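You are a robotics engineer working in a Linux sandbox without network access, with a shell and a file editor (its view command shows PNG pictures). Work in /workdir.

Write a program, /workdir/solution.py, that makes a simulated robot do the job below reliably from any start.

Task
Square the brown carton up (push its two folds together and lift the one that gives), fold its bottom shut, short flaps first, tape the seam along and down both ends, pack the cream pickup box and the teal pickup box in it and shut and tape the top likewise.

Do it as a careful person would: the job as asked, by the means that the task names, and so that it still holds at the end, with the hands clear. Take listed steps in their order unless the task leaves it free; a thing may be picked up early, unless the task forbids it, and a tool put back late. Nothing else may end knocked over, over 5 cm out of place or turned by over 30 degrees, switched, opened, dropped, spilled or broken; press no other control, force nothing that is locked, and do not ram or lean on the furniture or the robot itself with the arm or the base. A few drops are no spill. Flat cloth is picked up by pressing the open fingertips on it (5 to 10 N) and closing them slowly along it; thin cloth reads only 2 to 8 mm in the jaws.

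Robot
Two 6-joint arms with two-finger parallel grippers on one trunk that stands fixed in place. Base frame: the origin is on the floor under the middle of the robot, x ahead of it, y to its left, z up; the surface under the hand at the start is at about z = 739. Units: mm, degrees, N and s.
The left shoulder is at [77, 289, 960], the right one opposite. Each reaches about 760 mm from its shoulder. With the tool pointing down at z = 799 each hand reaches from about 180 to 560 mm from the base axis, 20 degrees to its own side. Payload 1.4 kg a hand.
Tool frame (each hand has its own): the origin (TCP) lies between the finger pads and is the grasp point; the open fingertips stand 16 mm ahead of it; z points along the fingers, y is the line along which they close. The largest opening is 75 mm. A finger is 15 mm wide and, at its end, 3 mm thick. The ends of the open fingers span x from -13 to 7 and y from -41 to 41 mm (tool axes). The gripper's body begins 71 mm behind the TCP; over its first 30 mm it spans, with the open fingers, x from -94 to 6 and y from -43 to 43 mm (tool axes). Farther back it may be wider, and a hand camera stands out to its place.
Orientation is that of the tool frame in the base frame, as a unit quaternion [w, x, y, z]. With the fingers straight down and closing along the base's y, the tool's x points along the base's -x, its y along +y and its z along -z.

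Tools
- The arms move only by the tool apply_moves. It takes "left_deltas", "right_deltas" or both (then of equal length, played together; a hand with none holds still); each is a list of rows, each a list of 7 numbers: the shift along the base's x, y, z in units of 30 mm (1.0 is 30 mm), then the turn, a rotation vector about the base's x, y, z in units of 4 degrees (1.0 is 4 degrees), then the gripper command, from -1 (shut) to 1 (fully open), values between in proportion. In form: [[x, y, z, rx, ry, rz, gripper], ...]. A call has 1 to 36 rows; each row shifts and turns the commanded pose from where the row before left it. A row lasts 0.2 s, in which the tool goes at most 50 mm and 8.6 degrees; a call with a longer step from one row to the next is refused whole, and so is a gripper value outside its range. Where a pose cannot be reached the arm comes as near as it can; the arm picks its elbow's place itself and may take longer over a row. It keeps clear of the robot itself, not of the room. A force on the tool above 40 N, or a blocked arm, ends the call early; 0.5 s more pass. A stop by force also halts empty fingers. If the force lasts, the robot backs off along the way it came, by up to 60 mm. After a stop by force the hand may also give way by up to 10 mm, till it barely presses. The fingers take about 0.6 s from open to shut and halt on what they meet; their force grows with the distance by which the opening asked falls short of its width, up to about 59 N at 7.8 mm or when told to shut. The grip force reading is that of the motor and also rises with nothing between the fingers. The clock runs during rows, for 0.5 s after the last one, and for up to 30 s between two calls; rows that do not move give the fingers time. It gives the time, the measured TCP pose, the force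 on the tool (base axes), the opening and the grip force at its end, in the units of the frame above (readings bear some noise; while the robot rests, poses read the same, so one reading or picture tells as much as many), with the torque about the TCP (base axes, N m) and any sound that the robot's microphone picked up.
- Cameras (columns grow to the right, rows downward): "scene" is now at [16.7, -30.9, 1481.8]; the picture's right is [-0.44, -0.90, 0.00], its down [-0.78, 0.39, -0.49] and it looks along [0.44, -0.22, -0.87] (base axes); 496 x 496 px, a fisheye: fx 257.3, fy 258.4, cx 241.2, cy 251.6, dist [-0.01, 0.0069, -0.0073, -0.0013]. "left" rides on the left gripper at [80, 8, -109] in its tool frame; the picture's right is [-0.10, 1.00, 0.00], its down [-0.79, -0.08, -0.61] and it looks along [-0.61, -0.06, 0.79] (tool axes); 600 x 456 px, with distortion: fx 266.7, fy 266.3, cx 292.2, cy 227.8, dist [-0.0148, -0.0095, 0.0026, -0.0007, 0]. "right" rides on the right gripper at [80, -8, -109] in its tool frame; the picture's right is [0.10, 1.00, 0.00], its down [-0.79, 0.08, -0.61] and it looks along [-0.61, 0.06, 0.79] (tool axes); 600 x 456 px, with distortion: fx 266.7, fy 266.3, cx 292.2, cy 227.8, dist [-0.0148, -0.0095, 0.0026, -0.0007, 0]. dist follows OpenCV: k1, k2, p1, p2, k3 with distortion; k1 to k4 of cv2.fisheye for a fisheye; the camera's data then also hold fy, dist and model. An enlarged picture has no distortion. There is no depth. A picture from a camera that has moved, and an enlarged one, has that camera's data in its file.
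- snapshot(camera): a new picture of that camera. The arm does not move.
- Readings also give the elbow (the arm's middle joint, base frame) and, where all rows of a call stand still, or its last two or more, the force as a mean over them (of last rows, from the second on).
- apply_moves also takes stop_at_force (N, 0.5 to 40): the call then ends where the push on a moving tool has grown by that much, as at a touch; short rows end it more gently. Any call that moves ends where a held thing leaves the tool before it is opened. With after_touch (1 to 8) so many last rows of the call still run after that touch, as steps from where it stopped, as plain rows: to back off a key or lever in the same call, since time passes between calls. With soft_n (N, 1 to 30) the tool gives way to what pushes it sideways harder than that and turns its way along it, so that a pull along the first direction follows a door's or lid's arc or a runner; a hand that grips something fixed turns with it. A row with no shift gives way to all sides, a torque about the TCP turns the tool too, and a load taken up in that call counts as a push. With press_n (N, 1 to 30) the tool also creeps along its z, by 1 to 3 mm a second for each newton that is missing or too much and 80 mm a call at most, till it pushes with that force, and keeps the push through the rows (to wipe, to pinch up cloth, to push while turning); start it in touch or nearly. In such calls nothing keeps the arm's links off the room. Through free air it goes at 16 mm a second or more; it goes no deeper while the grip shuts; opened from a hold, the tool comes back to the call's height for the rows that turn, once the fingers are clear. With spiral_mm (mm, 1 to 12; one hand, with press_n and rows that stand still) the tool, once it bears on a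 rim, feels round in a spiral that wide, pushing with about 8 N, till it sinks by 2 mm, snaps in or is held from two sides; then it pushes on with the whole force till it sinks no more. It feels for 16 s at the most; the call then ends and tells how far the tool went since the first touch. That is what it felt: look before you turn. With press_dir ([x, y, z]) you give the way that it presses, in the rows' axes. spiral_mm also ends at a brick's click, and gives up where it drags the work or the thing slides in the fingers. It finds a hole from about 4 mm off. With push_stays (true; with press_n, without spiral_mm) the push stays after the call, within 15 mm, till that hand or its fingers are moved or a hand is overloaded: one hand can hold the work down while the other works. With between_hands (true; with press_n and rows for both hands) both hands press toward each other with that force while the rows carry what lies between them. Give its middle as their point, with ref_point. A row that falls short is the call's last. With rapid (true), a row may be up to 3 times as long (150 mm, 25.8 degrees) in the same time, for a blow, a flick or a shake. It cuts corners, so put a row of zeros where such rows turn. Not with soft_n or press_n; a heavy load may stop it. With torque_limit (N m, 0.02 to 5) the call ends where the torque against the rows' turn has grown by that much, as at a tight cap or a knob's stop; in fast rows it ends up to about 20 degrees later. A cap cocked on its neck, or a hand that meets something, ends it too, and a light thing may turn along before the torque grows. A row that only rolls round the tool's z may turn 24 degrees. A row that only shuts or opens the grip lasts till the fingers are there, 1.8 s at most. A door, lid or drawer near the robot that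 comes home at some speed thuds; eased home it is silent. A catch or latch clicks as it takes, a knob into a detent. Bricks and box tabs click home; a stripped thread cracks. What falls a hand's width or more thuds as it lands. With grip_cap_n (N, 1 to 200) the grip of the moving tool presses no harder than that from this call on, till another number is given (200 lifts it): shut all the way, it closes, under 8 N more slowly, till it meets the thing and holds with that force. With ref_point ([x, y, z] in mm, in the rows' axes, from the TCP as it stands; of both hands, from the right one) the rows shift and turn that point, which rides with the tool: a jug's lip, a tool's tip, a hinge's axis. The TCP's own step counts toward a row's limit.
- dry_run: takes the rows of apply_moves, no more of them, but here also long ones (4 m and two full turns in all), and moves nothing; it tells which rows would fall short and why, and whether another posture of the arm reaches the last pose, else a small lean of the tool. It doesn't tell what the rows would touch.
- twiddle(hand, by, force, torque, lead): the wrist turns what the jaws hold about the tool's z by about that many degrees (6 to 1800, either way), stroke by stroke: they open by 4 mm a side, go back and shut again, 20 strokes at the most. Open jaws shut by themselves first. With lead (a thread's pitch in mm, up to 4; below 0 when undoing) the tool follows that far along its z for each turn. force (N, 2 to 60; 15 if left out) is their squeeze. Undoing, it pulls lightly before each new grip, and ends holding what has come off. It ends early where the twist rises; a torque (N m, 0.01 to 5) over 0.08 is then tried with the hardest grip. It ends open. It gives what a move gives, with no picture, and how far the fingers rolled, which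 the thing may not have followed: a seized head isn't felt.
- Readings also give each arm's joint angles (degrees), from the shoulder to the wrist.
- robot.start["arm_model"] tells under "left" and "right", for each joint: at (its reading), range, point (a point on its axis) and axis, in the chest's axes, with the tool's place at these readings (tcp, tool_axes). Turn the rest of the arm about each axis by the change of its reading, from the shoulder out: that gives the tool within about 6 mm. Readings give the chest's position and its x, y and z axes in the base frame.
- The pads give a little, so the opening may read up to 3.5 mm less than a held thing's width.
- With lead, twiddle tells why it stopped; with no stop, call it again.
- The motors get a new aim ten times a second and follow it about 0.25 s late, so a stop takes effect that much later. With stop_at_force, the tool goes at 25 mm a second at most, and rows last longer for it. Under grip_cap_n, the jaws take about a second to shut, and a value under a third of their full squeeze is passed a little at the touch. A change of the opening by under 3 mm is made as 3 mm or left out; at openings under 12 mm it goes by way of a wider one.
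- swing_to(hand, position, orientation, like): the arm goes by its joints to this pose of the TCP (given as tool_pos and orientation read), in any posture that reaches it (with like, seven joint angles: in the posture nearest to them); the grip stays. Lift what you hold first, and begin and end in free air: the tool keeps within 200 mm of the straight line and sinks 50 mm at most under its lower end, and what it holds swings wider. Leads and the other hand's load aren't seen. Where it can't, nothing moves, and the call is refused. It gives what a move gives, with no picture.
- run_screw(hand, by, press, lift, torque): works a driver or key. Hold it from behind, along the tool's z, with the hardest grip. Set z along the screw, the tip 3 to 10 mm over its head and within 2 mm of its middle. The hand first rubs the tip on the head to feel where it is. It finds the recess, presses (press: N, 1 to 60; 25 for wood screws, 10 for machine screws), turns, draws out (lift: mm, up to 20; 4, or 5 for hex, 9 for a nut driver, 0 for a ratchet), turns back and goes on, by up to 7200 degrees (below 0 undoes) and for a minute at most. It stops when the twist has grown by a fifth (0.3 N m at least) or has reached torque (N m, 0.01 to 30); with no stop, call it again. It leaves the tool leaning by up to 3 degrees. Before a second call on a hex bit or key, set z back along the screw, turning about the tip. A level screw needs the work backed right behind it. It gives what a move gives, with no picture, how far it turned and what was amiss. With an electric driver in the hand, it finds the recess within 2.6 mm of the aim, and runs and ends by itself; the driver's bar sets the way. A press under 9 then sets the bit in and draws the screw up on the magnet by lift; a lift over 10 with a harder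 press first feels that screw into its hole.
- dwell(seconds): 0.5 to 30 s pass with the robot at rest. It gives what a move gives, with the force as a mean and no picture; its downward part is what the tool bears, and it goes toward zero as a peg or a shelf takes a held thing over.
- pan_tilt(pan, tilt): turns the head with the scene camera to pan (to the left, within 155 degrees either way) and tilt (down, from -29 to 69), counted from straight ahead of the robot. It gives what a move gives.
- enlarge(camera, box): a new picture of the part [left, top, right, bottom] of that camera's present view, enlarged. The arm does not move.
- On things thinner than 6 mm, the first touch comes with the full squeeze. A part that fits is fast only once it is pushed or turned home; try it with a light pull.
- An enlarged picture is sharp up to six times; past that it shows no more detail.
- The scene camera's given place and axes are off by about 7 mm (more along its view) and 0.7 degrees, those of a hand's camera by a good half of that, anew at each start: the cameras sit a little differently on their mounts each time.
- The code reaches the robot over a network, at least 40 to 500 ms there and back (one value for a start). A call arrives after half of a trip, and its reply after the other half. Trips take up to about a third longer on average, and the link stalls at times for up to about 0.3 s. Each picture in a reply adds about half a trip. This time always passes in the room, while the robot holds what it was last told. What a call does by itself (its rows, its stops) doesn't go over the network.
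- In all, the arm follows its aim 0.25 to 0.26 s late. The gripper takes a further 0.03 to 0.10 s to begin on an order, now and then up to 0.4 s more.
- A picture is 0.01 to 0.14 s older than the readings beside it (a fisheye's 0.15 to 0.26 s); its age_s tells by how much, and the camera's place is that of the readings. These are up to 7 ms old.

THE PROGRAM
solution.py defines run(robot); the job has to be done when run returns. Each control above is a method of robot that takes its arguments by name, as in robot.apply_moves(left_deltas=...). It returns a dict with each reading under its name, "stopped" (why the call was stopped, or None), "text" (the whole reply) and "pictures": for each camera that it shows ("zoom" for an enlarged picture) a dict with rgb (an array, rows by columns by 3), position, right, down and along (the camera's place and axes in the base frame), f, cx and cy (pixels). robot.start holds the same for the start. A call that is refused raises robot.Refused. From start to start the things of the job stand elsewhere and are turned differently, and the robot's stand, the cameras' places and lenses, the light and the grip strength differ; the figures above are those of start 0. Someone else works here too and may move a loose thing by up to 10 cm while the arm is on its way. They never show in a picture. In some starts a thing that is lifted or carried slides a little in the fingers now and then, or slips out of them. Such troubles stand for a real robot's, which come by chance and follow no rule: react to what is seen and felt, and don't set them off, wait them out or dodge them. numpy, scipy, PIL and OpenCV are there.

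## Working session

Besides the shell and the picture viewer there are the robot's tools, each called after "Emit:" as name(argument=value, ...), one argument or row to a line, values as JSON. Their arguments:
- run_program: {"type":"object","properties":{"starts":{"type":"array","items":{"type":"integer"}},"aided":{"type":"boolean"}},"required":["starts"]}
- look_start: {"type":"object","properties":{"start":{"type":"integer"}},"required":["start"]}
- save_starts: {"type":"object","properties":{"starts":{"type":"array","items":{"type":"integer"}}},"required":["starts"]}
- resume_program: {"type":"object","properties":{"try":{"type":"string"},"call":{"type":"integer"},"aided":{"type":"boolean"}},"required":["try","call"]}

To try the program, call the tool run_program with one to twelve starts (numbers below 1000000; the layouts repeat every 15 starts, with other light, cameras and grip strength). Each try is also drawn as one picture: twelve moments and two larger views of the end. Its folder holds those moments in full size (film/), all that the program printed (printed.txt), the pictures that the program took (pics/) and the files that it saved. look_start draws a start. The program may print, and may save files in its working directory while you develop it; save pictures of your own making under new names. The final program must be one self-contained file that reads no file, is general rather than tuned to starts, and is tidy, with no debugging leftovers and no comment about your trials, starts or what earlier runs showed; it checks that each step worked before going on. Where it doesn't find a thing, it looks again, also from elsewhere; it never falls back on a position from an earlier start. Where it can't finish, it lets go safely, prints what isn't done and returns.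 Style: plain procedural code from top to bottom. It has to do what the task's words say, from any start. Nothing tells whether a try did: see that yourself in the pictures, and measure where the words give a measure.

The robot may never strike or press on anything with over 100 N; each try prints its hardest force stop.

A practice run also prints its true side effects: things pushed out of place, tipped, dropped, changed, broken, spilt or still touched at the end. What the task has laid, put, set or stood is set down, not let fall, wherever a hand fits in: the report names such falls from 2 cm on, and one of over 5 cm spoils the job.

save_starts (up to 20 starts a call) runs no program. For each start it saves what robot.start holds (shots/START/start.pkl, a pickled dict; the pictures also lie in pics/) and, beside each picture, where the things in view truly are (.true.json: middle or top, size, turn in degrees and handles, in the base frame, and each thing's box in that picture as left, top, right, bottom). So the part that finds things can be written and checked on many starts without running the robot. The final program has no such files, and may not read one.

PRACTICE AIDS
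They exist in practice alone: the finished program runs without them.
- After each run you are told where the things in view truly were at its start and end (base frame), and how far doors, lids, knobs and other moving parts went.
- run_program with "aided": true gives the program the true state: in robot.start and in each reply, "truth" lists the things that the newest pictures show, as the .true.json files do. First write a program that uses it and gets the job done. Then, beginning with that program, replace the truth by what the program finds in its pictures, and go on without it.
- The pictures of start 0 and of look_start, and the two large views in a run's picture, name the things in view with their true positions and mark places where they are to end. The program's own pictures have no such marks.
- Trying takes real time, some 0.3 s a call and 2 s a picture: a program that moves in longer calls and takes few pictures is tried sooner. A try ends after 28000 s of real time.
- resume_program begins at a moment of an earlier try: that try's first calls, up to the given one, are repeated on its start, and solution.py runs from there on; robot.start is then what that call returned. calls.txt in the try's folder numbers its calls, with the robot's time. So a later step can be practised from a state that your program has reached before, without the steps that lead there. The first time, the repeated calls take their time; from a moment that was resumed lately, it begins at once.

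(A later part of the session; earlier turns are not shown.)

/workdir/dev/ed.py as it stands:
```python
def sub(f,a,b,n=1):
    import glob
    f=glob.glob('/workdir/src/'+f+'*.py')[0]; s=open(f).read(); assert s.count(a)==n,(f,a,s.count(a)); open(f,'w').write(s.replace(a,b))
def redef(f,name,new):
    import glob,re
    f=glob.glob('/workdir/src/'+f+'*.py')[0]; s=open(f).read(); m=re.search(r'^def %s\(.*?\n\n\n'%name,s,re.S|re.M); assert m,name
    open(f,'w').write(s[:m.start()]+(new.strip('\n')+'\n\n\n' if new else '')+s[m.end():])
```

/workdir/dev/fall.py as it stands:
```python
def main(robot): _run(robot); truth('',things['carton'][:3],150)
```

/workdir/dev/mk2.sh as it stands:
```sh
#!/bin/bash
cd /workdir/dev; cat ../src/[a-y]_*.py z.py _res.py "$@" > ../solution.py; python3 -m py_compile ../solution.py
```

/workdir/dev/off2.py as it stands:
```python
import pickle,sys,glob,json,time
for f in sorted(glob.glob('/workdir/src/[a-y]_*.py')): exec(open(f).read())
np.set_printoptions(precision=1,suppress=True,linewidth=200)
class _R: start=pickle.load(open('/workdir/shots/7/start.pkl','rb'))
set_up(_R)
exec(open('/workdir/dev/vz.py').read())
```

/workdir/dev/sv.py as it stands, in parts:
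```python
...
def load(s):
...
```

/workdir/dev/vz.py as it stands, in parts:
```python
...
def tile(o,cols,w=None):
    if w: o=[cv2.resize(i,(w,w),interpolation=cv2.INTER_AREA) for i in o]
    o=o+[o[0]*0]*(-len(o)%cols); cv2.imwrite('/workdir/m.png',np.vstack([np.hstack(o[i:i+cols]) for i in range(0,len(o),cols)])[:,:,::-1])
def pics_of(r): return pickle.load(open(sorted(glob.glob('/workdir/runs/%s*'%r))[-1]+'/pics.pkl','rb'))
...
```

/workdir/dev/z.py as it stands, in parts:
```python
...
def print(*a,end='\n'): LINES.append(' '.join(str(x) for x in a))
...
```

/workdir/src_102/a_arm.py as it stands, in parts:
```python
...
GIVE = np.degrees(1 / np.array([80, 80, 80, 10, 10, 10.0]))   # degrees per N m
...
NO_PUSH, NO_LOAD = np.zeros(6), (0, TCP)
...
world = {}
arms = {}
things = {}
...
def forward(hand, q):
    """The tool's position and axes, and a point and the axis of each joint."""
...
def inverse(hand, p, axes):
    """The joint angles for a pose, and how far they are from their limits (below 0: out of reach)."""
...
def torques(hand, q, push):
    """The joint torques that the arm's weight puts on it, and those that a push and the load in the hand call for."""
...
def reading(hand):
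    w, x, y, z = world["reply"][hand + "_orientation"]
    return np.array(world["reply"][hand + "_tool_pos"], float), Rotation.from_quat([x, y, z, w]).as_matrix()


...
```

```bash
cd /workdir/dev; cat > _t.py <<'EOF'
exec(open('off2.py').read())
L=pickle.load(open('../runs/102_start37/log2.pkl','rb')); h='left'; last=0
for t,a,w,rep,th in L:
    if (438<=t<=471 or 535<t<565) and t!=last:
        last=t; arms.update(a); world.update(w); world['reply']=rep; things.update(th); A=a[h]
        q=inverse(h,*reading(h))[0]
        print('t%.0f'%t,q.round(),'cmd-q',(inverse(h,*A['command'])[0]-q).round(1),'motor-q',(A['motor']-q).round(1),'M',rep[h+'_moment'])
EOF
python3 _t.py; sed -n '/^def inverse/,/^def torques/p' ../src/a_arm.py
```

```text
t439 [  43.   29.  130.   12.  -12. -110.] cmd-q [ 0.3  1.1  0.5 -0.9 -0.6  0.4] motor-q [ 0.6  0.4 -0.  -0.5 -0.1  0.7] M [0.21, 0.01, 0.07]
t443 [  42.    6.  113.   52.  -13. -111.] cmd-q [ 0.6 -2.1 -0.9 -2.1 -4.   1. ] motor-q [ 0.9 -0.2  0.8 -0.8  0.1  1.2] M [0.09, 0.28, 0.01]
t450 [ 29. -13. 108.  85. -74.  85.] cmd-q [-0.  -0.  -1.   2.1 -4.3  1.6] motor-q [ 0.2  0.4  0.2 10.7  0.2  2.3] M [0.08, -0.07, -0.01]
t454 [-77. -45. 139.  -3.  16. -12.] cmd-q [ 4.8 -1.7 -0.4 -5.4 -2.6  8.1] motor-q [ 5.  -1.4  0.8  1.9 -3.2  8.1] M [0.1, -0.06, 0.0]
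t460 [-68. -41. 154. -20.  16.  -4.] cmd-q [ 5.3 -0.2 -0.4 -6.7  1.3 11.7] motor-q [ 3.2  1.6  0.7 -1.3 -8.1  2.2] M [-0.23, 0.46, -0.07]
t461 [-68. -41. 151. -17.  15.  -4.] cmd-q [ 5.3 -0.5 -2.  -6.1  2.1 12.4] motor-q [ 3.   1.3  0.2 -0.7 -7.9  2.3] M [-0.23, 0.4, -0.09]
t462 [-68. -41. 148. -13.  16.  -4.] cmd-q [ 5.4 -0.4 -2.1 -6.   1.8 12.4] motor-q [ 3.1  1.4  0.1 -0.7 -8.1  2.3] M [-0.22, 0.41, -0.08]
t466 [-59. -31. 127.   3.  -1.  -9.] cmd-q [ 4.3 -0.1 -2.3 -4.6 -2.7  8.8] motor-q [ 4.   0.4 -0.1  1.2 -2.   8.8] M [0.02, -0.09, 0.02]
t470 [-58. -27.  90.  36.  -2.  -9.] cmd-q [ 4.8 -0.4 -1.5 -4.8 -3.2  8.7] motor-q [ 4.5 -0.   0.5  0.9 -2.4  8.7] M [-0.05, -0.12, 0.03]
t539 [  44.    8.  111.   52.  -14. -108.] cmd-q [ 0.2 -2.1 -1.2 -1.4 -3.6  0.1] motor-q [ 0.4 -0.2  0.4 -0.2  0.6  0.3] M [0.08, 0.26, 0.03]
t545 [ 23. -17. 109.  79. -75.  69.] cmd-q [-0.4 -1.9  0.1 -1.6 -4.4 -3.6] motor-q [-0.1 -0.7  1.5 -2.8  0.5 -2.8] M [0.08, -0.12, 0.0]
t548 [-70. -42. 139.  -5.  11.  -4.] cmd-q [-0.7 -0.1 -1.5 -6.4  0.   0.4] motor-q [-0.4  0.3 -0.3  0.9 -0.5  0.5] M [0.12, -0.02, -0.06]
t553 [-64. -34. 153. -26.   6.  -1.] cmd-q [ 1.8 -1.3 -1.3 -5.5  8.8  9.1] motor-q [-0.4  0.4 -0.2  0.5 -0.5 -0.4] M [-0.65, 1.08, -0.34]
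t554 [-64. -36. 150. -21.   6.  -1.] cmd-q [ 1.7 -1.6 -3.  -5.3  9.8  9.8] motor-q [-0.7  0.3 -0.8  0.4 -0.2 -0.4] M [-0.6, 1.01, -0.25]
t556 [-63. -35. 147. -18.   6.  -1.] cmd-q [ 1.5 -1.7 -3.  -5.8  9.9  9.8] motor-q [-0.8  0.1 -0.7 -0.  -0.1 -0.4] M [-0.59, 0.95, -0.24]
t557 [-64. -35. 146. -17.   6.  -1.] cmd-q [ 1.7 -1.  -3.2 -5.6  9.6  9.9] motor-q [-0.7 -0.1 -0.9  0.2 -0.3 -0.3] M [-0.55, 1.1, -0.27]
t558 [-64. -34. 145. -17.   6.  -1.] cmd-q [ 1.6 -1.  -3.1 -5.5  9.6  9.9] motor-q [-0.7 -0.4 -0.9  0.2 -0.2 -0.3] M [-0.57, 1.05, -0.28]
t559 [-64. -34. 144. -16.   6.  -1.] cmd-q [ 1.7 -1.4 -3.  -5.3  9.6  9.9] motor-q [-0.7 -0.6 -0.8  0.4 -0.3 -0.3] M [-0.59, 1.03, -0.25]
t560 [-64. -34. 143. -15.   6.  -1.] cmd-q [ 1.6 -2.2 -3.  -5.1  9.7  9.8] motor-q [-0.7 -0.7 -0.8  0.6 -0.2 -0.4] M [-0.59, 1.06, -0.25]
t563 [-54. -26. 126.  -0.  -5.  -0.] cmd-q [-0.3 -0.6 -2.9 -4.  -0.5  0.4] motor-q [-0.5 -0.1 -0.7  1.7  0.2  0.5] M [-0.04, -0.04, 0.01]
t564 [-54. -26. 127.  -2.  -5.  -1.] cmd-q [-0.  -0.2 -0.6 -1.4 -0.5 -0.2] motor-q [-0.3 -0.4 -0.4  1.5  0.3  0.6] M [0.09, -0.1, 0.0]
def inverse(hand, p, axes):
    """The joint angles for a pose, and how far they are from their limits (below 0: out of reach)."""
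    wrist = p + axes @ WRIST - world["chest"] - [60, 300 * SIDE[hand], 0]
    az = azimuth(wrist)
    local = turn(-az * Z) @ axes
    yaw = np.degrees(np.arcsin(np.clip(local[1, 2], -1, 1)))
    pitch = np.degrees(np.arctan2(-local[2, 2], local[0, 2]))
    x = (turn(pitch * Y) @ turn(yaw * Z)).T @ local[:, 0]
    r, height = np.hypot(wrist[0], wrist[1]) - 20 - 74 * cos(pitch), wrist[2] + 74 * sin(pitch)
    upper, lower = 264, np.hypot(245, 60)
    d = np.clip(np.hypot(r, height), 30, upper + lower - 1)
    shoulder = np.degrees(np.arctan2(r, height) - np.arccos((upper ** 2 + d * d - lower ** 2) / (2 * upper * d)))
    elbow = 180 + np.degrees(np.arctan2(60, 245) - np.arccos((upper ** 2 + lower ** 2 - d * d) / (2 * upper * lower)))
    q = np.array([az, shoulder, elbow, wrap(pitch + 90 - shoulder - elbow), yaw, np.degrees(np.arctan2(x[1], -x[2]))])
    beyond = np.hypot(r, height) - d
    return q, -beyond if beyond > 0 else min((q - LOW).min(), (HIGH - q).min())


def from_shoulder(hand, place):
    return np.array([place[0] - 60, place[1] - 300 * SIDE[hand], 0])


def torques(hand, q, push):
```

```bash
cd /workdir/dev; cat > _t.py <<'EOF'
exec(open('off2.py').read())
L=pickle.load(open('../runs/102_start37/log2.pkl','rb')); last=0
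for t,a,w,rep,th in L:
    if (443<=t<=451 or 470<t<497) and t!=last:
        last=t; arms.update(a); world.update(w); world['reply']=rep; q=inverse('left',*reading('left'))[0]
        print(t,(inverse('left',*a['left']['command'])[0]-q).round(1),[l[:200] for l in rep.get('text','').split('\n') if not l.startswith(('left_','right_','chest','head','time'))])
EOF
python3 _t.py; grep -E " 4(4[2-9]|5[0-4])\.[0-9] s" ../runs/102_start37/calls.txt; sed -n '/^def move_both/,$p' ../src/a_arm.py | grep -v '^$' | cut -c1-170
```

```text
443.4 [ 0.6 -2.1 -0.9 -2.1 -4.   1. ] ["left joints allow a turn about the tool's z of: [240.0, 0.0]"]
450.4 [-0.  -0.  -1.   2.1 -4.3  1.6] ["left joints allow a turn about the tool's z of: [30.0, -210.0]"]
474.6 [ 4.8 -0.4 -1.5 -4.8 -3.2  8.7] ["right joints allow a turn about the tool's z of: [20.0, 0.0]"]
478.4 [ 4.8 -0.4 -1.5 -4.8 -3.2  8.7] ["right joints allow a turn about the tool's z of: [120.0, -120.0]"]
484.6 [ 0.  -1.2 -1.2 -2.8 -3.2 -0.1] ['left hand out of reach, approached as far as the arm can: row 27 (row 27: joint 6 at its end (1 is at the shoulder); short by 5.0 mm and 2.0 degrees)', "left joints allow a turn about the tool's z of: [250.0, 0.0]"]
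487.4 [-0.1 -0.9 -1.2 -3.1 -3.2  1.3] ["left joints allow a turn about the tool's z of: [240.0, 0.0]"]
488.8 [-0.3 -0.6 -0.2 -3.  -3.   0.5] ["left joints allow a turn about the tool's z of: [240.0, 0.0]"]
491.0 [-0.5  0.8  0.6 -1.3  1.2  0.2] ["left joints allow a turn about the tool's z of: [240.0, 0.0]"]
492.4 [-0.4 -1.2 -0.4 -0.6  0.7  0.4] ["left joints allow a turn about the tool's z of: [240.0, 0.0]"]
214 443.4 s apply_moves
215 450.4 s apply_moves
216 453.5 s apply_moves
217 453.8 s snapshot
def move_both(pairs, **how):
    move([pair[0] for pair in pairs], [pair[1] for pair in pairs], **how)
def by_joints(hand, waypoint):
    """Waypoints that lead from the last one to this one with all joints turning evenly."""
    a, b = inverse(hand, *arms[hand]["goal"][:2])[0], inverse(hand, *waypoint[:2])[0]
    return [(*forward(hand, a + (b - a) * s)[:2], waypoint[2], NO_PUSH) for s in (0.2, 0.4, 0.6, 0.8)] + [waypoint]
def posture(hand, q, opening=0):
    """The waypoint at the left arm's joint angles q, mirrored for the right arm."""
    side = SIDE[hand]
    return (*forward(hand, np.array(q, float) * [side, 1, 1, 1, side, side])[:2], opening, NO_PUSH)
def fly(**goals):
    """Takes hands through free air to their goals, and there corrects the bookkeeping of their commands."""
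    move(**{hand: by_joints(hand, goal) for hand, goal in goals.items()}, speed=220, rate=42)
    for hand, goal in goals.items():
        arm = arms[hand]
        (p, axes), (due, due_axes) = reading(hand), forward(hand, arm["motor"])[:2]
        if norm(p - due) > 4 or norm(turn_of(axes @ due_axes.T)) > 1.2:
            arm["command"] = arm["command"][0] + p - due, axes @ due_axes.T @ arm["command"][1]
def park(*hands):
    if hands:
        fly(**{hand: posture(hand, PARK, None) for hand in hands})
def wait(seconds):
    world["reply"] = world["robot"].dwell(seconds=seconds)
def set_up(robot):
    world.update({"robot": robot, "reply": robot.start, "chest": np.array(robot.start["chest position"], float), "taped ends": 0})
    for hand in HANDS:
        arms[hand] = {"offset": np.zeros(6), "mount": np.zeros(6), "stand": np.zeros(3), "load": NO_LOAD, "holds": None,
                      "goal": (None, None, gap(hand))}
        take_stock(hand)
```

```bash
cd /workdir/dev; python3 - <<'EOF'
from ed import *
sub("a",'''        (p, axes), (due, due_axes) = reading(hand), forward(hand, arm["motor"])[:2]
''','''        sag = GIVE * torques(hand, arm["motor"], NO_PUSH)[1] + arm["lag"]
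        (p, axes), (due, due_axes) = reading(hand), forward(hand, inverse(hand, *arm["command"])[0] - sag)[:2]
''')
EOF
sed -i 's/^\(\s*\)elif l.startswith(.tape.)/&/' dg.py; cat dg.py | cut -c1-200 | head -30; echo "" > _res.py; ./mk2.sh fall.py; rm -rf ../src_102; cp -r ../src ../src_105
```

```text
import sys,re,glob
for r in sys.argv[1:]:
  for d in sorted(glob.glob('/workdir/runs/%s'%(r if 'start' in r else r+'_*')),key=lambda d:int(d.split('start')[1])):
    o=[]; low=9
    if not glob.glob(d+'/lines.txt'): continue
    for l in open(d+'/lines.txt'):
        l=l.strip()
        if l.startswith('>'):
            w=l.split(); n=w[2]
            if n in('see_gun','put_gun_down','seam_taped','take_gun','turn_over','put_gun_back'): continue
            o.append({'carry':'mv','part_layers':'part','overbend':'ob','raise_near_end':'up','bend_short_flaps':'SHORT','trap_short_flap':'trap','crease_long_flaps':'long','hold_shut':'hold','carry_b
        elif 'heard' in l: o.append(''.join({'rip':'r','snap':'S'}.get(x,'<'+x+'>') for x in l.split('heard: ')[1].split(', ')))
        elif l.startswith('tape'): v=[int(x) for x in re.findall(r'-?\d+',l)]; o.append('T%d'%min(v) if min(v)>5 else 'T'+str(v).replace(' ',''))
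        elif l.startswith('gun'): v=[float(x) for x in re.findall(r'-?[\d.]+',l)]; o+=[l] if max(map(abs,v))>7 else []
        elif 'would meet' in l or 'was blocked (hand on' in l and 'back_out' not in l: o.append('~')
        elif l.startswith('!!! reach') and (o and 'reach' in o[-1] or 'back_out' in l or "'park'" in l or "('move', " in l): pass
        elif l.startswith('!!'): o.append('\n   '+re.sub(r'\(1 is at the shoulder\)|\(the readings are.*|; the commanded.*|array|\(row \d+: |the arm |the |\.0? ',' ',l).replace('  ',' ')[:105]+' |')
        elif l.startswith(('Stopped','Trace','FAILED')) or 'Error' in l: o.append(l[:70])
    print(d.split('/')[-1],*o)
```

Emit:
run_program(
  starts=[51,45,46,48,49,50,52,54],
  aided=true,
)

```text
start 51: the program ran to its end; ended at 1015 s after 478 calls; force stops 0; side effects: none; picture: runs/106_start51/film.png
truly, at the start (base frame, mm): cream pickup box middle [389.0, -229.0, 766.0], turned -162.0 degrees; brown carton inside top [372.0, 163.0, 822.0], turned -76.0 degrees; teal pickup box middle [500.0, -225.0, 766.0], turned 55.0 degrees; brown carton left bottom flap middle [328.0, 184.0, 756.0], turned to 0.0 degrees (shut 90.0, open 0.0); brown carton left wall middle [403.0, 202.0, 756.0], turned to 2.0 degrees (shut 90.0, open 0.0); brown carton front bottom flap middle [331.0, 153.0, 750.0], turned to 0.0 degrees (shut 90.0, open 0.0); brown carton left top flap middle [478.0, 220.0, 756.0], turned to 0.0 degrees (shut 90.0, open 0.0); brown carton front top flap middle [489.0, 192.0, 750.0], turned to 0.0 degrees (shut 90.0, open 0.0); brown carton back bottom flap middle [364.0, 17.0, 759.0], turned to 0.0 degrees (shut 90.0, open 0.0); brown carton back wall middle [443.0, 37.0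, 759.0], turned to 178.0 degrees (shut 90.0, open 0.0); brown carton back top flap middle [522.0, 56.0, 759.0], turned to 0.0 degrees (shut 90.0, open 0.0); red tape gun middle [405.0, 518.0, 777.0], turned -8.0 degrees; carton leaflet middle [758.0, 216.0, 881.0], turned -88.0 degrees; green jack plug middle [556.0, -353.0, 790.0], turned -88.0 degrees
truly, at the end (base frame, mm): brown carton middle [428.0, -2.0, 796.0], turned -149.0 degrees; red tape gun middle [405.0, 518.0, 777.0], turned -6.0 degrees; green jack plug middle [556.0, -353.0, 790.0], turned -88.0 degrees; yellow jack plug middle [558.0, -413.0, 790.0], turned -88.0 degrees; red jack plug middle [561.0, -473.0, 790.0], turned -88.0 degrees; brown carton back top flap middle [373.0, 91.0, 841.0], turned to 90.4 degrees (shut 90.0, open 0.0); brown carton back wall middle [355.0, 121.0, 796.0], turned to 89.3 degrees (shut 90.0, open 0.0); brown carton left top flap middle [448.0, 94.0, 838.0], turned to 90.0 degrees (shut 90.0, open 0.0); brown carton left wall middle [478.0, 112.0, 796.0], turned to 90.7 degrees (shut 90.0, open 0.0); brown carton front top flap middle [409.0, 28.0, 841.0], turned to 89.9 degrees (shut 90.0, open 0.0); brown carton back bottom flap middle [373.0, 91.0, 750.0], turned to 90.0 degrees (shut 90.0, open 0.0); brown carton right top flap middle [335.0, 24.0, 835.0], turned to 94.4 degrees (shut 90.0, open 0.0); brown carton right wall middle [304.0, 7.0, 796.0], turned to 90.7 degrees (shut 90.0, open 0.0); brown carton right bottom flap middle [335.0, 25.0, 754.0], turned to 89.7 degrees (shut 90.0, open 0.0); carton leaflet middle [758.0, 216.0, 881.0], turned -88.0 degrees
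truly, parts that move: brown carton left bottom flap turns from 90 (shut) to 0 (open) degrees: 0 at the start, 0 to 168 on the way, 89.7 at the end; brown carton left wall turns from 90 (shut) to 0 (open) degrees: 2 at the start, 2 to 135 on the way, 90.7 at the end; brown carton front bottom flap turns from 90 (shut) to 0 (open) degrees: 0 at the start, 0 to 90.7 on the way, 90 at the end; brown carton left top flap turns from 90 (shut) to 0 (open) degrees: 0 at the start, -1.8 to 130 on the way, 90 at the end; brown carton front top flap turns from 90 (shut) to 0 (open) degrees: 0 at the start, -1.7 to 90.4 on the way, 89.9 at the end; brown carton back bottom flap turns from 90 (shut) to 0 (open) degrees: 0 at the start, -1.2 to 90.1 on the way, 90 at the end; brown carton back wall turns from 90 (shut) to 0 (open) degrees: 178 at the start, 45 to 178 on the way, 89.3 at the end; brown carton back top flap turns from 90 (shut) to 0 (open) degrees: 0 at the start, 0 to 90.4 on the way, 90.4 at the end
['The carton is packed, and its bottom and top are shut and taped.']

start 45: the program ran to its end; ended at 925 s after 470 calls; force stops 0; side effects: none; picture: runs/106_start45/film.png
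truly, at the start (base frame, mm): cream pickup box middle [268.0, -190.0, 757.0], turned 6.0 degrees; brown carton inside top [262.0, 121.0, 812.0], turned -74.0 degrees; teal pickup box middle [415.0, -280.0, 757.0], turned 2.0 degrees; brown carton back bottom flap middle [260.0, -25.0, 749.0], turned to 0.0 degrees (shut 90.0, open 0.0); brown carton back wall middle [338.0, -3.0, 749.0], turned to 178.0 degrees (shut 90.0, open 0.0); brown carton back top flap middle [417.0, 19.0, 749.0], turned to 0.0 degrees (shut 90.0, open 0.0); brown carton left bottom flap middle [218.0, 140.0, 747.0], turned to 0.0 degrees (shut 90.0, open 0.0); brown carton front bottom flap middle [222.0, 110.0, 740.0], turned to 0.0 degrees (shut 90.0, open 0.0); brown carton left wall middle [292.0, 161.0, 747.0], turned to 2.0 degrees (shut 90.0, open 0.0); brown carton left top flap middle [367.0, 182.0, 747.0], turned to 0.0 degrees (shut 90.0, open 0.0); brown carton front top flap middle [379.0, 154.0, 740.0], turned to 0.0 degrees (shut 90.0, open 0.0); carton leaflet middle [603.0, 64.0, 871.0], turned -92.0 degrees; red tape gun middle [421.0, 392.0, 768.0], turned -5.0 degrees; green jack plug middle [474.0, -506.0, 781.0], turned -91.0 degrees
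truly, at the end (base frame, mm): brown carton middle [402.0, 4.0, 786.0], turned -151.0 degrees; red tape gun middle [426.0, 394.0, 768.0], turned -4.0 degrees; green jack plug middle [474.0, -506.0, 781.0], turned -91.0 degrees; brown carton back top flap middle [350.0, 99.0, 832.0], turned to 90.4 degrees (shut 90.0, open 0.0); brown carton left top flap middle [425.0, 100.0, 828.0], turned to 90.0 degrees (shut 90.0, open 0.0); yellow jack plug middle [473.0, -566.0, 781.0], turned -91.0 degrees; brown carton back wall middle [333.0, 130.0, 786.0], turned to 89.6 degrees (shut 90.0, open 0.0); brown carton left wall middle [456.0, 117.0, 786.0], turned to 90.4 degrees (shut 90.0, open 0.0); red jack plug middle [472.0, -626.0, 781.0], turned -91.0 degrees; brown carton front top flap middle [385.0, 35.0, 832.0], turned to 90.2 degrees (shut 90.0, open 0.0); brown carton right top flap middle [310.0, 35.0, 826.0], turned to 93.7 degrees (shut 90.0, open 0.0); brown carton back bottom flap middle [350.0, 99.0, 740.0], turned to 90.0 degrees (shut 90.0, open 0.0); carton leaflet middle [604.0, 64.0, 871.0], turned -92.0 degrees; brown carton right wall middle [278.0, 18.0, 786.0], turned to 90.4 degrees (shut 90.0, open 0.0); brown carton right bottom flap middle [310.0, 35.0, 744.0], turned to 90.2 degrees (shut 90.0, open 0.0)
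truly, parts that move: brown carton back bottom flap turns from 90 (shut) to 0 (open) degrees: 0 at the start, -1.3 to 90.5 on the way, 90 at the end; brown carton back wall turns from 90 (shut) to 0 (open) degrees: 178 at the start, 45 to 178 on the way, 89.6 at the end; brown carton back top flap turns from 90 (shut) to 0 (open) degrees: 0 at the start, -0.5 to 90.4 on the way, 90.4 at the end; brown carton left bottom flap turns from 90 (shut) to 0 (open) degrees: 0 at the start, 0 to 169 on the way, 89.7 at the end; brown carton front bottom flap turns from 90 (shut) to 0 (open) degrees: 0 at the start, 0 to 90.6 on the way, 90 at the end; brown carton left wall turns from 90 (shut) to 0 (open) degrees: 2 at the start, 2 to 135 on the way, 90.4 at the end; brown carton left top flap turns from 90 (shut) to 0 (open) degrees: 0 at the start, -1.9 to 128 on the way, 90 at the end; brown carton front top flap turns from 90 (shut) to 0 (open) degrees: 0 at the start, -1.3 to 90.4 on the way, 90.2 at the end
['The carton is packed, and its bottom and top are shut and taped.']

start 46: the program ran to its end; ended at 1066 s after 479 calls; force stops 0; side effects: none; picture: runs/106_start46/film.png
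truly, at the start (base frame, mm): cream pickup box middle [241.0, -256.0, 761.0], turned 110.0 degrees; brown carton inside top [454.0, 36.0, 818.0], turned 178.0 degrees; teal pickup box middle [480.0, -298.0, 761.0], turned 63.0 degrees; yellow jack plug middle [437.0, -585.0, 786.0], turned -95.0 degrees; red jack plug middle [432.0, -645.0, 786.0], turned -95.0 degrees; green jack plug middle [442.0, -525.0, 786.0], turned -95.0 degrees; red tape gun middle [420.0, 349.0, 773.0], turned -39.0 degrees; brown carton back bottom flap middle [316.0, 83.0, 755.0], turned to 0.0 degrees (shut 90.0, open 0.0); brown carton right bottom flap middle [285.0, 81.0, 749.0], turned to -0.0 degrees (shut 90.0, open 0.0); brown carton front bottom flap middle [455.0, 77.0, 746.0], turned to 0.0 degrees (shut 90.0, open 0.0)
truly, at the end (base frame, mm): brown carton middle [419.0, 1.0, 792.0], turned -148.0 degrees; red tape gun middle [415.0, 348.0, 773.0], turned -39.0 degrees; green jack plug middle [442.0, -525.0, 786.0], turned -95.0 degrees; brown carton back top flap middle [364.0, 94.0, 837.0], turned to 90.4 degrees (shut 90.0, open 0.0); yellow jack plug middle [437.0, -585.0, 786.0], turned -95.0 degrees; brown carton back wall middle [345.0, 124.0, 792.0], turned to 89.5 degrees (shut 90.0, open 0.0); brown carton left top flap middle [438.0, 98.0, 834.0], turned to 90.0 degrees (shut 90.0, open 0.0); brown carton left wall middle [469.0, 116.0, 792.0], turned to 90.5 degrees (shut 90.0, open 0.0); red jack plug middle [432.0, -645.0, 786.0], turned -95.0 degrees; brown carton front top flap middle [400.0, 32.0, 838.0], turned to 90.0 degrees (shut 90.0, open 0.0); brown carton back bottom flap middle [364.0, 94.0, 746.0], turned to 90.0 degrees (shut 90.0, open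 0.0); brown carton right top flap middle [326.0, 28.0, 831.0], turned to 95.0 degrees (shut 90.0, open 0.0); brown carton right wall middle [295.0, 10.0, 792.0], turned to 90.5 degrees (shut 90.0, open 0.0); brown carton right bottom flap middle [326.0, 28.0, 751.0], turned to 91.5 degrees (shut 90.0, open 0.0)
truly, parts that move: brown carton back bottom flap turns from 90 (shut) to 0 (open) degrees: 0 at the start, -1.3 to 90.5 on the way, 90 at the end; brown carton right bottom flap turns from 90 (shut) to 0 (open) degrees: -0 at the start, -0.4 to 167.9 on the way, 91.5 at the end; brown carton front bottom flap turns from 90 (shut) to 0 (open) degrees: 0 at the start, 0 to 90.7 on the way, 90 at the end; brown carton back top flap turns from 90 (shut) to 0 (open) degrees: 0 at the start, 0 to 90.4 on the way, 90.4 at the end; brown carton front top flap turns from 90 (shut) to 0 (open) degrees: 0 at the start, -1.2 to 90.4 on the way, 90 at the end; brown carton left top flap turns from 90 (shut) to 0 (open) degrees: 0 at the start, -1.9 to 130 on the way, 90 at the end; brown carton right top flap turns from 90 (shut) to 0 (open) degrees: -0 at the start, -5.7 to 169.5 on the way, 95 at the end; brown carton left bottom flap turns from 90 (shut) to 0 (open) degrees: 0 at the start, 0 to 167.9 on the way, 89.7 at the end
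['The carton is packed, and its bottom and top are shut and taped.']

start 48: the program ran to its end; ended at 1083 s after 467 calls; force stops 0; side effects: none; picture: runs/106_start48/film.png
truly, at the start (base frame, mm): brown carton middle [487.0, 120.0, 739.0], turned -139.0 degrees; cream pickup box middle [491.0, -196.0, 754.0], turned 138.0 degrees; brown carton inside top [461.0, 150.0, 811.0], turned -139.0 degrees; teal pickup box middle [495.0, -328.0, 754.0], turned -53.0 degrees; red tape gun middle [347.0, 443.0, 766.0], turned -17.0 degrees; yellow jack plug middle [564.0, -523.0, 779.0], turned -84.0 degrees; green jack plug middle [558.0, -463.0, 779.0], turned -84.0 degrees; red jack plug middle [570.0, -582.0, 779.0], turned -84.0 degrees; brown carton left bottom flap middle [459.0, 199.0, 745.0], turned to 0.0 degrees (shut 90.0, open 0.0); brown carton front bottom flap middle [434.0, 182.0, 739.0], turned to 0.0 degrees (shut 90.0, open 0.0)
truly, at the end (base frame, mm): brown carton middle [418.0, 7.0, 785.0], turned -145.0 degrees; red tape gun middle [347.0, 438.0, 766.0], turned -17.0 degrees; green jack plug middle [558.0, -463.0, 779.0], turned -84.0 degrees; brown carton back top flap middle [361.0, 99.0, 830.0], turned to 90.4 degrees (shut 90.0, open 0.0); brown carton left top flap middle [433.0, 107.0, 826.0], turned to 90.0 degrees (shut 90.0, open 0.0); brown carton back wall middle [341.0, 129.0, 785.0], turned to 87.7 degrees (shut 90.0, open 0.0); brown carton left wall middle [463.0, 126.0, 785.0], turned to 92.3 degrees (shut 90.0, open 0.0); yellow jack plug middle [564.0, -523.0, 779.0], turned -84.0 degrees; brown carton front top flap middle [398.0, 36.0, 830.0], turned to 90.2 degrees (shut 90.0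, open 0.0); red jack plug middle [570.0, -582.0, 779.0], turned -84.0 degrees; brown carton back bottom flap middle [361.0, 99.0, 739.0], turned to 90.0 degrees (shut 90.0, open 0.0); brown carton right top flap middle [326.0, 29.0, 824.0], turned to 94.4 degrees (shut 90.0, open 0.0); brown carton right wall middle [296.0, 10.0, 785.0], turned to 92.3 degrees (shut 90.0, open 0.0); brown carton right bottom flap middle [326.0, 29.0, 743.0], turned to 90.6 degrees (shut 90.0, open 0.0)
truly, parts that move: brown carton left bottom flap turns from 90 (shut) to 0 (open) degrees: 0 at the start, 0 to 169 on the way, 89.7 at the end; brown carton front bottom flap turns from 90 (shut) to 0 (open) degrees: 0 at the start, 0 to 90.5 on the way, 90 at the end; brown carton left wall turns from 90 (shut) to 0 (open) degrees: 2 at the start, 2 to 135 on the way, 92.3 at the end; brown carton back bottom flap turns from 90 (shut) to 0 (open) degrees: 0 at the start, -1.3 to 90.5 on the way, 90 at the end; brown carton right bottom flap turns from 90 (shut) to 0 (open) degrees: -0 at the start, -0 to 168.2 on the way, 90.6 at the end; brown carton right top flap turns from 90 (shut) to 0 (open) degrees: -0 at the start, -6.7 to 168.5 on the way, 94.4 at the end; brown carton back top flap turns from 90 (shut) to 0 (open) degrees: 0 at the start, -0.2 to 90.4 on the way, 90.4 at the end; brown carton back wall turns from 90 (shut) to 0 (open) degrees: 178 at the start, 45 to 178 on the way, 87.7 at the end
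['The carton is packed, and its bottom and top are shut and taped.']

start 49: the program ran to its end; ended at 1167 s after 543 calls; force stops 0; side effects: none; picture: runs/106_start49/film.png
truly, at the start (base frame, mm): cream pickup box middle [456.0, -176.0, 761.0], turned 129.0 degrees; brown carton inside top [366.0, 184.0, 817.0], turned -88.0 degrees; teal pickup box middle [598.0, -245.0, 761.0], turned 77.0 degrees; brown carton left bottom flap middle [327.0, 213.0, 752.0], turned to 0.0 degrees (shut 90.0, open 0.0); brown carton front bottom flap middle [324.0, 183.0, 746.0], turned to 0.0 degrees (shut 90.0, open 0.0); brown carton left wall middle [404.0, 216.0, 752.0], turned to 2.0 degrees (shut 90.0, open 0.0); brown carton back bottom flap middle [328.0, 43.0, 754.0], turned to 0.0 degrees (shut 90.0, open 0.0); brown carton right bottom flap middle [333.0, 13.0, 748.0], turned to -0.0 degrees (shut 90.0, open 0.0); brown carton back wall middle [410.0, 46.0, 754.0], turned to 178.0 degrees (shut 90.0, open 0.0); brown carton left top flap middle [482.0, 218.0, 752.0], turned to 0.0 degrees (shut 90.0, open 0.0); brown carton front top flap middle [487.0, 188.0, 746.0], turned to 0.0 degrees (shut 90.0, open 0.0); brown carton right wall middle [411.0, 16.0, 748.0], turned to 2.0 degrees (shut 90.0, open 0.0); brown carton back top flap middle [491.0, 48.0, 754.0], turned to 0.0 degrees (shut 90.0, open 0.0); green jack plug middle [592.0, -472.0, 786.0], turned -91.0 degrees; yellow jack plug middle [591.0, -532.0, 786.0], turned -91.0 degrees; brown carton right top flap middle [488.0, 18.0, 748.0], turned to -0.0 degrees (shut 90.0, open 0.0)
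truly, at the end (base frame, mm): brown carton middle [431.0, 6.0, 791.0], turned -149.0 degrees; red tape gun middle [548.0, 404.0, 773.0], turned -8.0 degrees; brown carton back top flap middle [377.0, 100.0, 837.0], turned to 90.4 degrees (shut 90.0, open 0.0); brown carton left top flap middle [451.0, 104.0, 833.0], turned to 90.0 degrees (shut 90.0, open 0.0); brown carton back wall middle [358.0, 130.0, 791.0], turned to 88.9 degrees (shut 90.0, open 0.0); green jack plug middle [592.0, -472.0, 786.0], turned -91.0 degrees; brown carton left wall middle [481.0, 122.0, 791.0], turned to 91.1 degrees (shut 90.0, open 0.0); yellow jack plug middle [591.0, -532.0, 786.0], turned -91.0 degrees; brown carton front top flap middle [412.0, 37.0, 837.0], turned to 90.3 degrees (shut 90.0, open 0.0); brown carton right top flap middle [338.0, 33.0, 830.0], turned to 94.5 degrees (shut 90.0, open 0.0); red jack plug middle [590.0, -592.0, 786.0], turned -91.0 degrees; brown carton right wall middle [308.0, 15.0, 791.0], turned to 91.1 degrees (shut 90.0, open 0.0); brown carton right bottom flap middle [339.0, 33.0, 749.0], turned to 89.7 degrees (shut 90.0, open 0.0)
truly, parts that move: brown carton left bottom flap turns from 90 (shut) to 0 (open) degrees: 0 at the start, 0 to 169.5 on the way, 89.7 at the end; brown carton front bottom flap turns from 90 (shut) to 0 (open) degrees: 0 at the start, 0 to 90.7 on the way, 90 at the end; brown carton left wall turns from 90 (shut) to 0 (open) degrees: 2 at the start, 2 to 135 on the way, 91.1 at the end; brown carton back bottom flap turns from 90 (shut) to 0 (open) degrees: 0 at the start, -1.3 to 90.5 on the way, 90 at the end; brown carton right bottom flap turns from 90 (shut) to 0 (open) degrees: -0 at the start, -0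 to 168.9 on the way, 89.7 at the end; brown carton back wall turns from 90 (shut) to 0 (open) degrees: 178 at the start, 45 to 178 on the way, 88.9 at the end; brown carton left top flap turns from 90 (shut) to 0 (open) degrees: 0 at the start, -1.8 to 131.3 on the way, 90 at the end; brown carton front top flap turns from 90 (shut) to 0 (open) degrees: 0 at the start, -1.5 to 90.4 on the way, 90.3 at the end
['The carton is packed, and its bottom and top are shut and taped.']

start 50: the program ran to its end; ended at 1046 s after 466 calls; force stops 0; side effects: none; picture: runs/106_start50/film.png
truly, at the start (base frame, mm): brown carton middle [472.0, 170.0, 743.0], turned -86.0 degrees; cream pickup box middle [444.0, -193.0, 758.0], turned -173.0 degrees; brown carton inside top [432.0, 168.0, 815.0], turned -86.0 degrees; teal pickup box middle [463.0, -338.0, 758.0], turned 180.0 degrees; brown carton right bottom flap middle [406.0, -4.0, 745.0], turned to -0.0 degrees (shut 90.0, open 0.0); brown carton back bottom flap middle [400.0, 25.0, 752.0], turned to 0.0 degrees (shut 90.0, open 0.0); brown carton right wall middle [483.0, 1.0, 745.0], turned to 2.0 degrees (shut 90.0, open 0.0); brown carton back wall middle [481.0, 31.0, 752.0], turned to 178.0 degrees (shut 90.0, open 0.0); brown carton back top flap middle [562.0, 36.0, 752.0], turned to 0.0 degrees (shut 90.0, open 0.0); brown carton left bottom flap middle [393.0, 195.0, 749.0], turned to 0.0 degrees (shut 90.0, open 0.0); red tape gun middle [544.0, 435.0, 770.0], turned -6.0 degrees; brown carton front bottom flap middle [391.0, 165.0, 743.0], turned to 0.0 degrees (shut 90.0, open 0.0); brown carton left wall middle [470.0, 200.0, 749.0], turned to 2.0 degrees (shut 90.0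, open 0.0); green jack plug middle [567.0, -476.0, 783.0], turned -95.0 degrees; brown carton left top flap middle [547.0, 205.0, 749.0], turned to 0.0 degrees (shut 90.0, open 0.0); yellow jack plug middle [562.0, -535.0, 783.0], turned -95.0 degrees
truly, at the end (base frame, mm): brown carton middle [424.0, 2.0, 789.0], turned -150.0 degrees; green jack plug middle [567.0, -476.0, 783.0], turned -95.0 degrees; red tape gun middle [549.0, 438.0, 770.0], turned -6.0 degrees; brown carton back top flap middle [372.0, 96.0, 834.0], turned to 90.4 degrees (shut 90.0, open 0.0); brown carton back wall middle [354.0, 127.0, 789.0], turned to 89.3 degrees (shut 90.0, open 0.0); brown carton left top flap middle [446.0, 98.0, 830.0], turned to 90.0 degrees (shut 90.0, open 0.0); yellow jack plug middle [562.0, -535.0, 783.0], turned -95.0 degrees; brown carton left wall middle [477.0, 116.0, 789.0], turned to 90.7 degrees (shut 90.0, open 0.0); red jack plug middle [557.0, -595.0, 783.0], turned -95.0 degrees; brown carton front top flap middle [406.0, 33.0, 834.0], turned to 90.0 degrees (shut 90.0, open 0.0); brown carton right top flap middle [332.0, 31.0, 827.0], turned to 94.7 degrees (shut 90.0, open 0.0); brown carton right wall middle [301.0, 13.0, 789.0], turned to 90.7 degrees (shut 90.0, open 0.0); brown carton right bottom flap middle [332.0, 31.0, 748.0], turned to 91.6 degrees (shut 90.0, open 0.0)
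truly, parts that move: brown carton right bottom flap turns from 90 (shut) to 0 (open) degrees: -0 at the start, -0 to 168.2 on the way, 91.6 at the end; brown carton back bottom flap turns from 90 (shut) to 0 (open) degrees: 0 at the start, -1.3 to 90.5 on the way, 90 at the end; brown carton right wall turns from 90 (shut) to 0 (open) degrees: 2 at the start, 2 to 135 on the way, 90.7 at the end; brown carton back wall turns from 90 (shut) to 0 (open) degrees: 178 at the start, 45 to 178 on the way, 89.3 at the end; brown carton back top flap turns from 90 (shut) to 0 (open) degrees: 0 at the start, -0.4 to 90.4 on the way, 90.4 at the end; brown carton left bottom flap turns from 90 (shut) to 0 (open) degrees: 0 at the start, 0 to 169 on the way, 89.7 at the end; brown carton front bottom flap turns from 90 (shut) to 0 (open) degrees: 0 at the start, 0 to 90.7 on the way, 90 at the end; brown carton left wall turns from 90 (shut) to 0 (open) degrees: 2 at the start, 2 to 135 on the way, 90.7 at the end
['The carton is packed, and its bottom and top are shut and taped.']

start 52: the program ran to its end; ended at 975 s after 491 calls; force stops 0; side effects: none; picture: runs/106_start52/film.png
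truly, at the start (base frame, mm): cream pickup box middle [253.0, -195.0, 755.0], turned -36.0 degrees; brown carton inside top [299.0, 141.0, 811.0], turned -77.0 degrees; teal pickup box middle [374.0, -220.0, 755.0], turned -57.0 degrees; brown carton left wall middle [331.0, 179.0, 746.0], turned to 2.0 degrees (shut 90.0, open 0.0); brown carton left bottom flap middle [255.0, 162.0, 746.0], turned to 0.0 degrees (shut 90.0, open 0.0); brown carton front bottom flap middle [258.0, 132.0, 740.0], turned to 0.0 degrees (shut 90.0, open 0.0); brown carton right bottom flap middle [301.0, -33.0, 742.0], turned to -0.0 degrees (shut 90.0, open 0.0); brown carton right wall middle [376.0, -16.0, 742.0], turned to 2.0 degrees (shut 90.0, open 0.0); brown carton back wall middle [369.0, 14.0, 748.0], turned to 178.0 degrees (shut 90.0, open 0.0); brown carton left top flap middle [406.0, 197.0, 746.0], turned to 0.0 degrees (shut 90.0, open 0.0); brown carton back bottom flap middle [290.0, -5.0, 748.0], turned to 0.0 degrees (shut 90.0, open 0.0); brown carton front top flap middle [417.0, 168.0, 740.0], turned to 0.0 degrees (shut 90.0, open 0.0); brown carton back top flap middle [449.0, 32.0, 748.0], turned to 0.0 degrees (shut 90.0, open 0.0); brown carton right top flap middle [452.0, 2.0, 742.0], turned to -0.0 degrees (shut 90.0, open 0.0); green jack plug middle [481.0, -459.0, 780.0], turned -93.0 degrees; carton leaflet middle [648.0, -24.0, 871.0], turned -101.0 degrees
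truly, at the end (base frame, mm): brown carton middle [407.0, -7.0, 785.0], turned -151.0 degrees; red tape gun middle [416.0, 457.0, 767.0], turned -26.0 degrees; green jack plug middle [481.0, -459.0, 780.0], turned -93.0 degrees; yellow jack plug middle [478.0, -519.0, 780.0], turned -93.0 degrees; brown carton back top flap middle [356.0, 88.0, 831.0], turned to 90.5 degrees (shut 90.0, open 0.0); brown carton left top flap middle [430.0, 89.0, 826.0], turned to 91.4 degrees (shut 90.0, open 0.0); red jack plug middle [475.0, -579.0, 780.0], turned -93.0 degrees; brown carton back wall middle [338.0, 119.0, 785.0], turned to 89.4 degrees (shut 90.0, open 0.0); brown carton left wall middle [462.0, 106.0, 785.0], turned to 90.6 degrees (shut 90.0, open 0.0); brown carton front top flap middle [390.0, 24.0, 831.0], turned to 90.4 degrees (shut 90.0, open 0.0); brown carton left bottom flap middle [430.0, 89.0, 743.0], turned to 89.7 degrees (shut 90.0, open 0.0); brown carton back bottom flap middle [356.0, 88.0, 740.0], turned to 90.0 degrees (shut 90.0, open 0.0); brown carton right top flap middle [315.0, 23.0, 825.0], turned to 93.5 degrees (shut 90.0, open 0.0); brown carton right wall middle [284.0, 6.0, 785.0], turned to 90.6 degrees (shut 90.0, open 0.0); brown carton right bottom flap middle [315.0, 23.0, 744.0], turned to 90.2 degrees (shut 90.0, open 0.0)
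truly, parts that move: brown carton left wall turns from 90 (shut) to 0 (open) degrees: 2 at the start, 2 to 135 on the way, 90.6 at the end; brown carton left bottom flap turns from 90 (shut) to 0 (open) degrees: 0 at the start, 0 to 168.7 on the way, 89.7 at the end; brown carton front bottom flap turns from 90 (shut) to 0 (open) degrees: 0 at the start, 0 to 90.7 on the way, 90 at the end; brown carton right bottom flap turns from 90 (shut) to 0 (open) degrees: -0 at the start, -0 to 168.3 on the way, 90.2 at the end; brown carton right wall turns from 90 (shut) to 0 (open) degrees: 2 at the start, 2 to 135 on the way, 90.6 at the end; brown carton back wall turns from 90 (shut) to 0 (open) degrees: 178 at the start, 45 to 178 on the way, 89.4 at the end; brown carton left top flap turns from 90 (shut) to 0 (open) degrees: 0 at the start, -2.1 to 130.1 on the way, 91.4 at the end; brown carton back bottom flap turns from 90 (shut) to 0 (open) degrees: 0 at the start, -1.4 to 90.6 on the way, 90 at the end
['The carton is packed, and its bottom and top are shut and taped.']

start 54: the program ran to its end; ended at 1167 s after 489 calls; force stops 0; side effects: none; picture: runs/106_start54/film.png
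truly, at the start (base frame, mm): cream pickup box middle [405.0, -232.0, 753.0], turned -155.0 degrees; brown carton inside top [458.0, 157.0, 810.0], turned -93.0 degrees; teal pickup box middle [553.0, -161.0, 753.0], turned -46.0 degrees; red tape gun middle [449.0, 382.0, 765.0], turned -9.0 degrees; green jack plug middle [581.0, -492.0, 778.0], turned -89.0 degrees; yellow jack plug middle [582.0, -552.0, 778.0], turned -89.0 degrees; red jack plug middle [584.0, -612.0, 778.0], turned -89.0 degrees; brown carton left bottom flap middle [422.0, 189.0, 744.0], turned to 0.0 degrees (shut 90.0, open 0.0); brown carton front bottom flap middle [416.0, 159.0, 738.0], turned to 0.0 degrees (shut 90.0, open 0.0)
truly, at the end (base frame, mm): brown carton middle [435.0, 2.0, 784.0], turned -149.0 degrees; red tape gun middle [446.0, 379.0, 765.0], turned -10.0 degrees; green jack plug middle [581.0, -492.0, 778.0], turned -89.0 degrees; brown carton back top flap middle [381.0, 95.0, 829.0], turned to 90.4 degrees (shut 90.0, open 0.0); brown carton back wall middle [362.0, 126.0, 784.0], turned to 89.4 degrees (shut 90.0, open 0.0); brown carton left top flap middle [455.0, 99.0, 826.0], turned to 90.0 degrees (shut 90.0, open 0.0); yellow jack plug middle [582.0, -552.0, 778.0], turned -89.0 degrees; brown carton left wall middle [486.0, 117.0, 784.0], turned to 90.6 degrees (shut 90.0, open 0.0); brown carton front top flap middle [417.0, 33.0, 829.0], turned to 90.1 degrees (shut 90.0, open 0.0); red jack plug middle [584.0, -612.0, 778.0], turned -89.0 degrees; brown carton back bottom flap middle [381.0, 95.0, 738.0], turned to 90.0 degrees (shut 90.0, open 0.0); brown carton right top flap middle [342.0, 29.0, 822.0], turned to 95.9 degrees (shut 90.0, open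 0.0); brown carton right wall middle [312.0, 11.0, 784.0], turned to 90.6 degrees (shut 90.0, open 0.0)
truly, parts that move: brown carton left bottom flap turns from 90 (shut) to 0 (open) degrees: 0 at the start, 0 to 168.5 on the way, 89.7 at the end; brown carton front bottom flap turns from 90 (shut) to 0 (open) degrees: 0 at the start, 0 to 90.9 on the way, 90 at the end; brown carton left wall turns from 90 (shut) to 0 (open) degrees: 2 at the start, 2 to 135 on the way, 90.6 at the end; brown carton left top flap turns from 90 (shut) to 0 (open) degrees: 0 at the start, -1.9 to 130.5 on the way, 90 at the end; brown carton back bottom flap turns from 90 (shut) to 0 (open) degrees: 0 at the start, -1.3 to 90.5 on the way, 90 at the end; brown carton front top flap turns from 90 (shut) to 0 (open) degrees: 0 at the start, -2.2 to 90.4 on the way, 90.1 at the end; brown carton right bottom flap turns from 90 (shut) to 0 (open) degrees: -0 at the start, -0 to 168.6 on the way, 94.3 at the end; brown carton back wall turns from 90 (shut) to 0 (open) degrees: 178 at the start, 45 to 178 on the way, 89.4 at the end
['The carton is packed, and its bottom and top are shut and taped.']
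```

```bash
cd /workdir/dev; python3 dg.py 106 | grep -v "^106" | cut -c1-150; grep -h "^hold" ../runs/106_*/lines.txt | cut -c5-9 | tr '\n' ' '; grep -c "settle_boxes" ../runs/106_*/lines.txt | grep -v ":0"; python3 dg.py 106 | grep -o " T[0-9]\+" | tr -d '\n'
```

```text
   !!! reach (0, 'left', 0, ([ 17., 57., 63., 88., -51., 34.])) [('g', 2037), ('overbend', 1316)] | up@322 SHORT@352 c@382 long@406 hold@456 r r r r r
   !! t146 stopped in row 6 (right hand): held thing left tool  | 
   !!! back_out t146 an arm stopped in row 6 (right hand): held thing left th | mv:teal@161 mv:cream@192 slide@222 part@249 ob@292 up@346 SHORT@376 c@
   !! t507 stopped in row 6 (left hand): held thing left tool  | 
   !!! back_out t507 an arm stopped in row 6 (left hand): held thing left the | T[0,0,0,2,0,-1,-2,-7,-1,-1,-10,-5,-3,-3,-2,-1] c@519 c@545 hold@587 r 
   !! t633 stopped in row 15 (right hand): held thing left tool  | 
   !!! back_out t633 an arm stopped in row 15 (right hand): held thing left t | 
   !!! not seen inside | mv:teal@660 in:teal@691 SHORT@728 c@754 long@778 trap@778 hold@841 r Sr r rr rr rr r rSr S T33 T14
 0.55  0.66  0.64  0.76  0.64  0.80  0.67  0.76  0.64  0.70  0.59  0.67  0.71  0.75  0.69  0.77  T38 T10 T32 T10 T44 T10 T37 T6 T46 T24 T38 T16 T30 T19 T30 T17 T35 T18 T29 T14 T39 T26 T35 T28 T37 T11 T33 T14 T36 T18 T30 T18
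```

```bash
cd /workdir/dev; grep -h "^tape" ../runs/106_start4[56]/lines.txt | cut -c1-100; cat > te.py <<'EOF'
exec(open('/workdir/dev/off2.py').read())
o=[]
for r in sys.argv[1:]:
    P=pics_of(r); T=[float(l.split()[1][1:]) for l in open('../runs/%s/lines.txt'%r) if 'seam_taped' in l]
    for t in T:
        f=[p for p in P if p['by']=='left' and t<p['time']<t+15]
        if f: o.append(f[0]['rgb'].copy())
tile(o,4,320)
EOF
python3 te.py 106_start45 106_start46
```

```text
tape [40 40 40 38 43 47 52 54 57 61 63 63 64 65 67 68]
tape [13 10 13]
tape [33 33 32 33 36 43 45 51 55 58 58 61 63 63 65 67]
tape [29 24 10]
tape [47 44 44 46 49 52 54 57 58 59 60 61 61 61 63 63]
tape [10 13 18]
tape [39 37 37 43 45 48 50 55 56 57 59 60 61 61 62 63]
tape [14  6 10]
```

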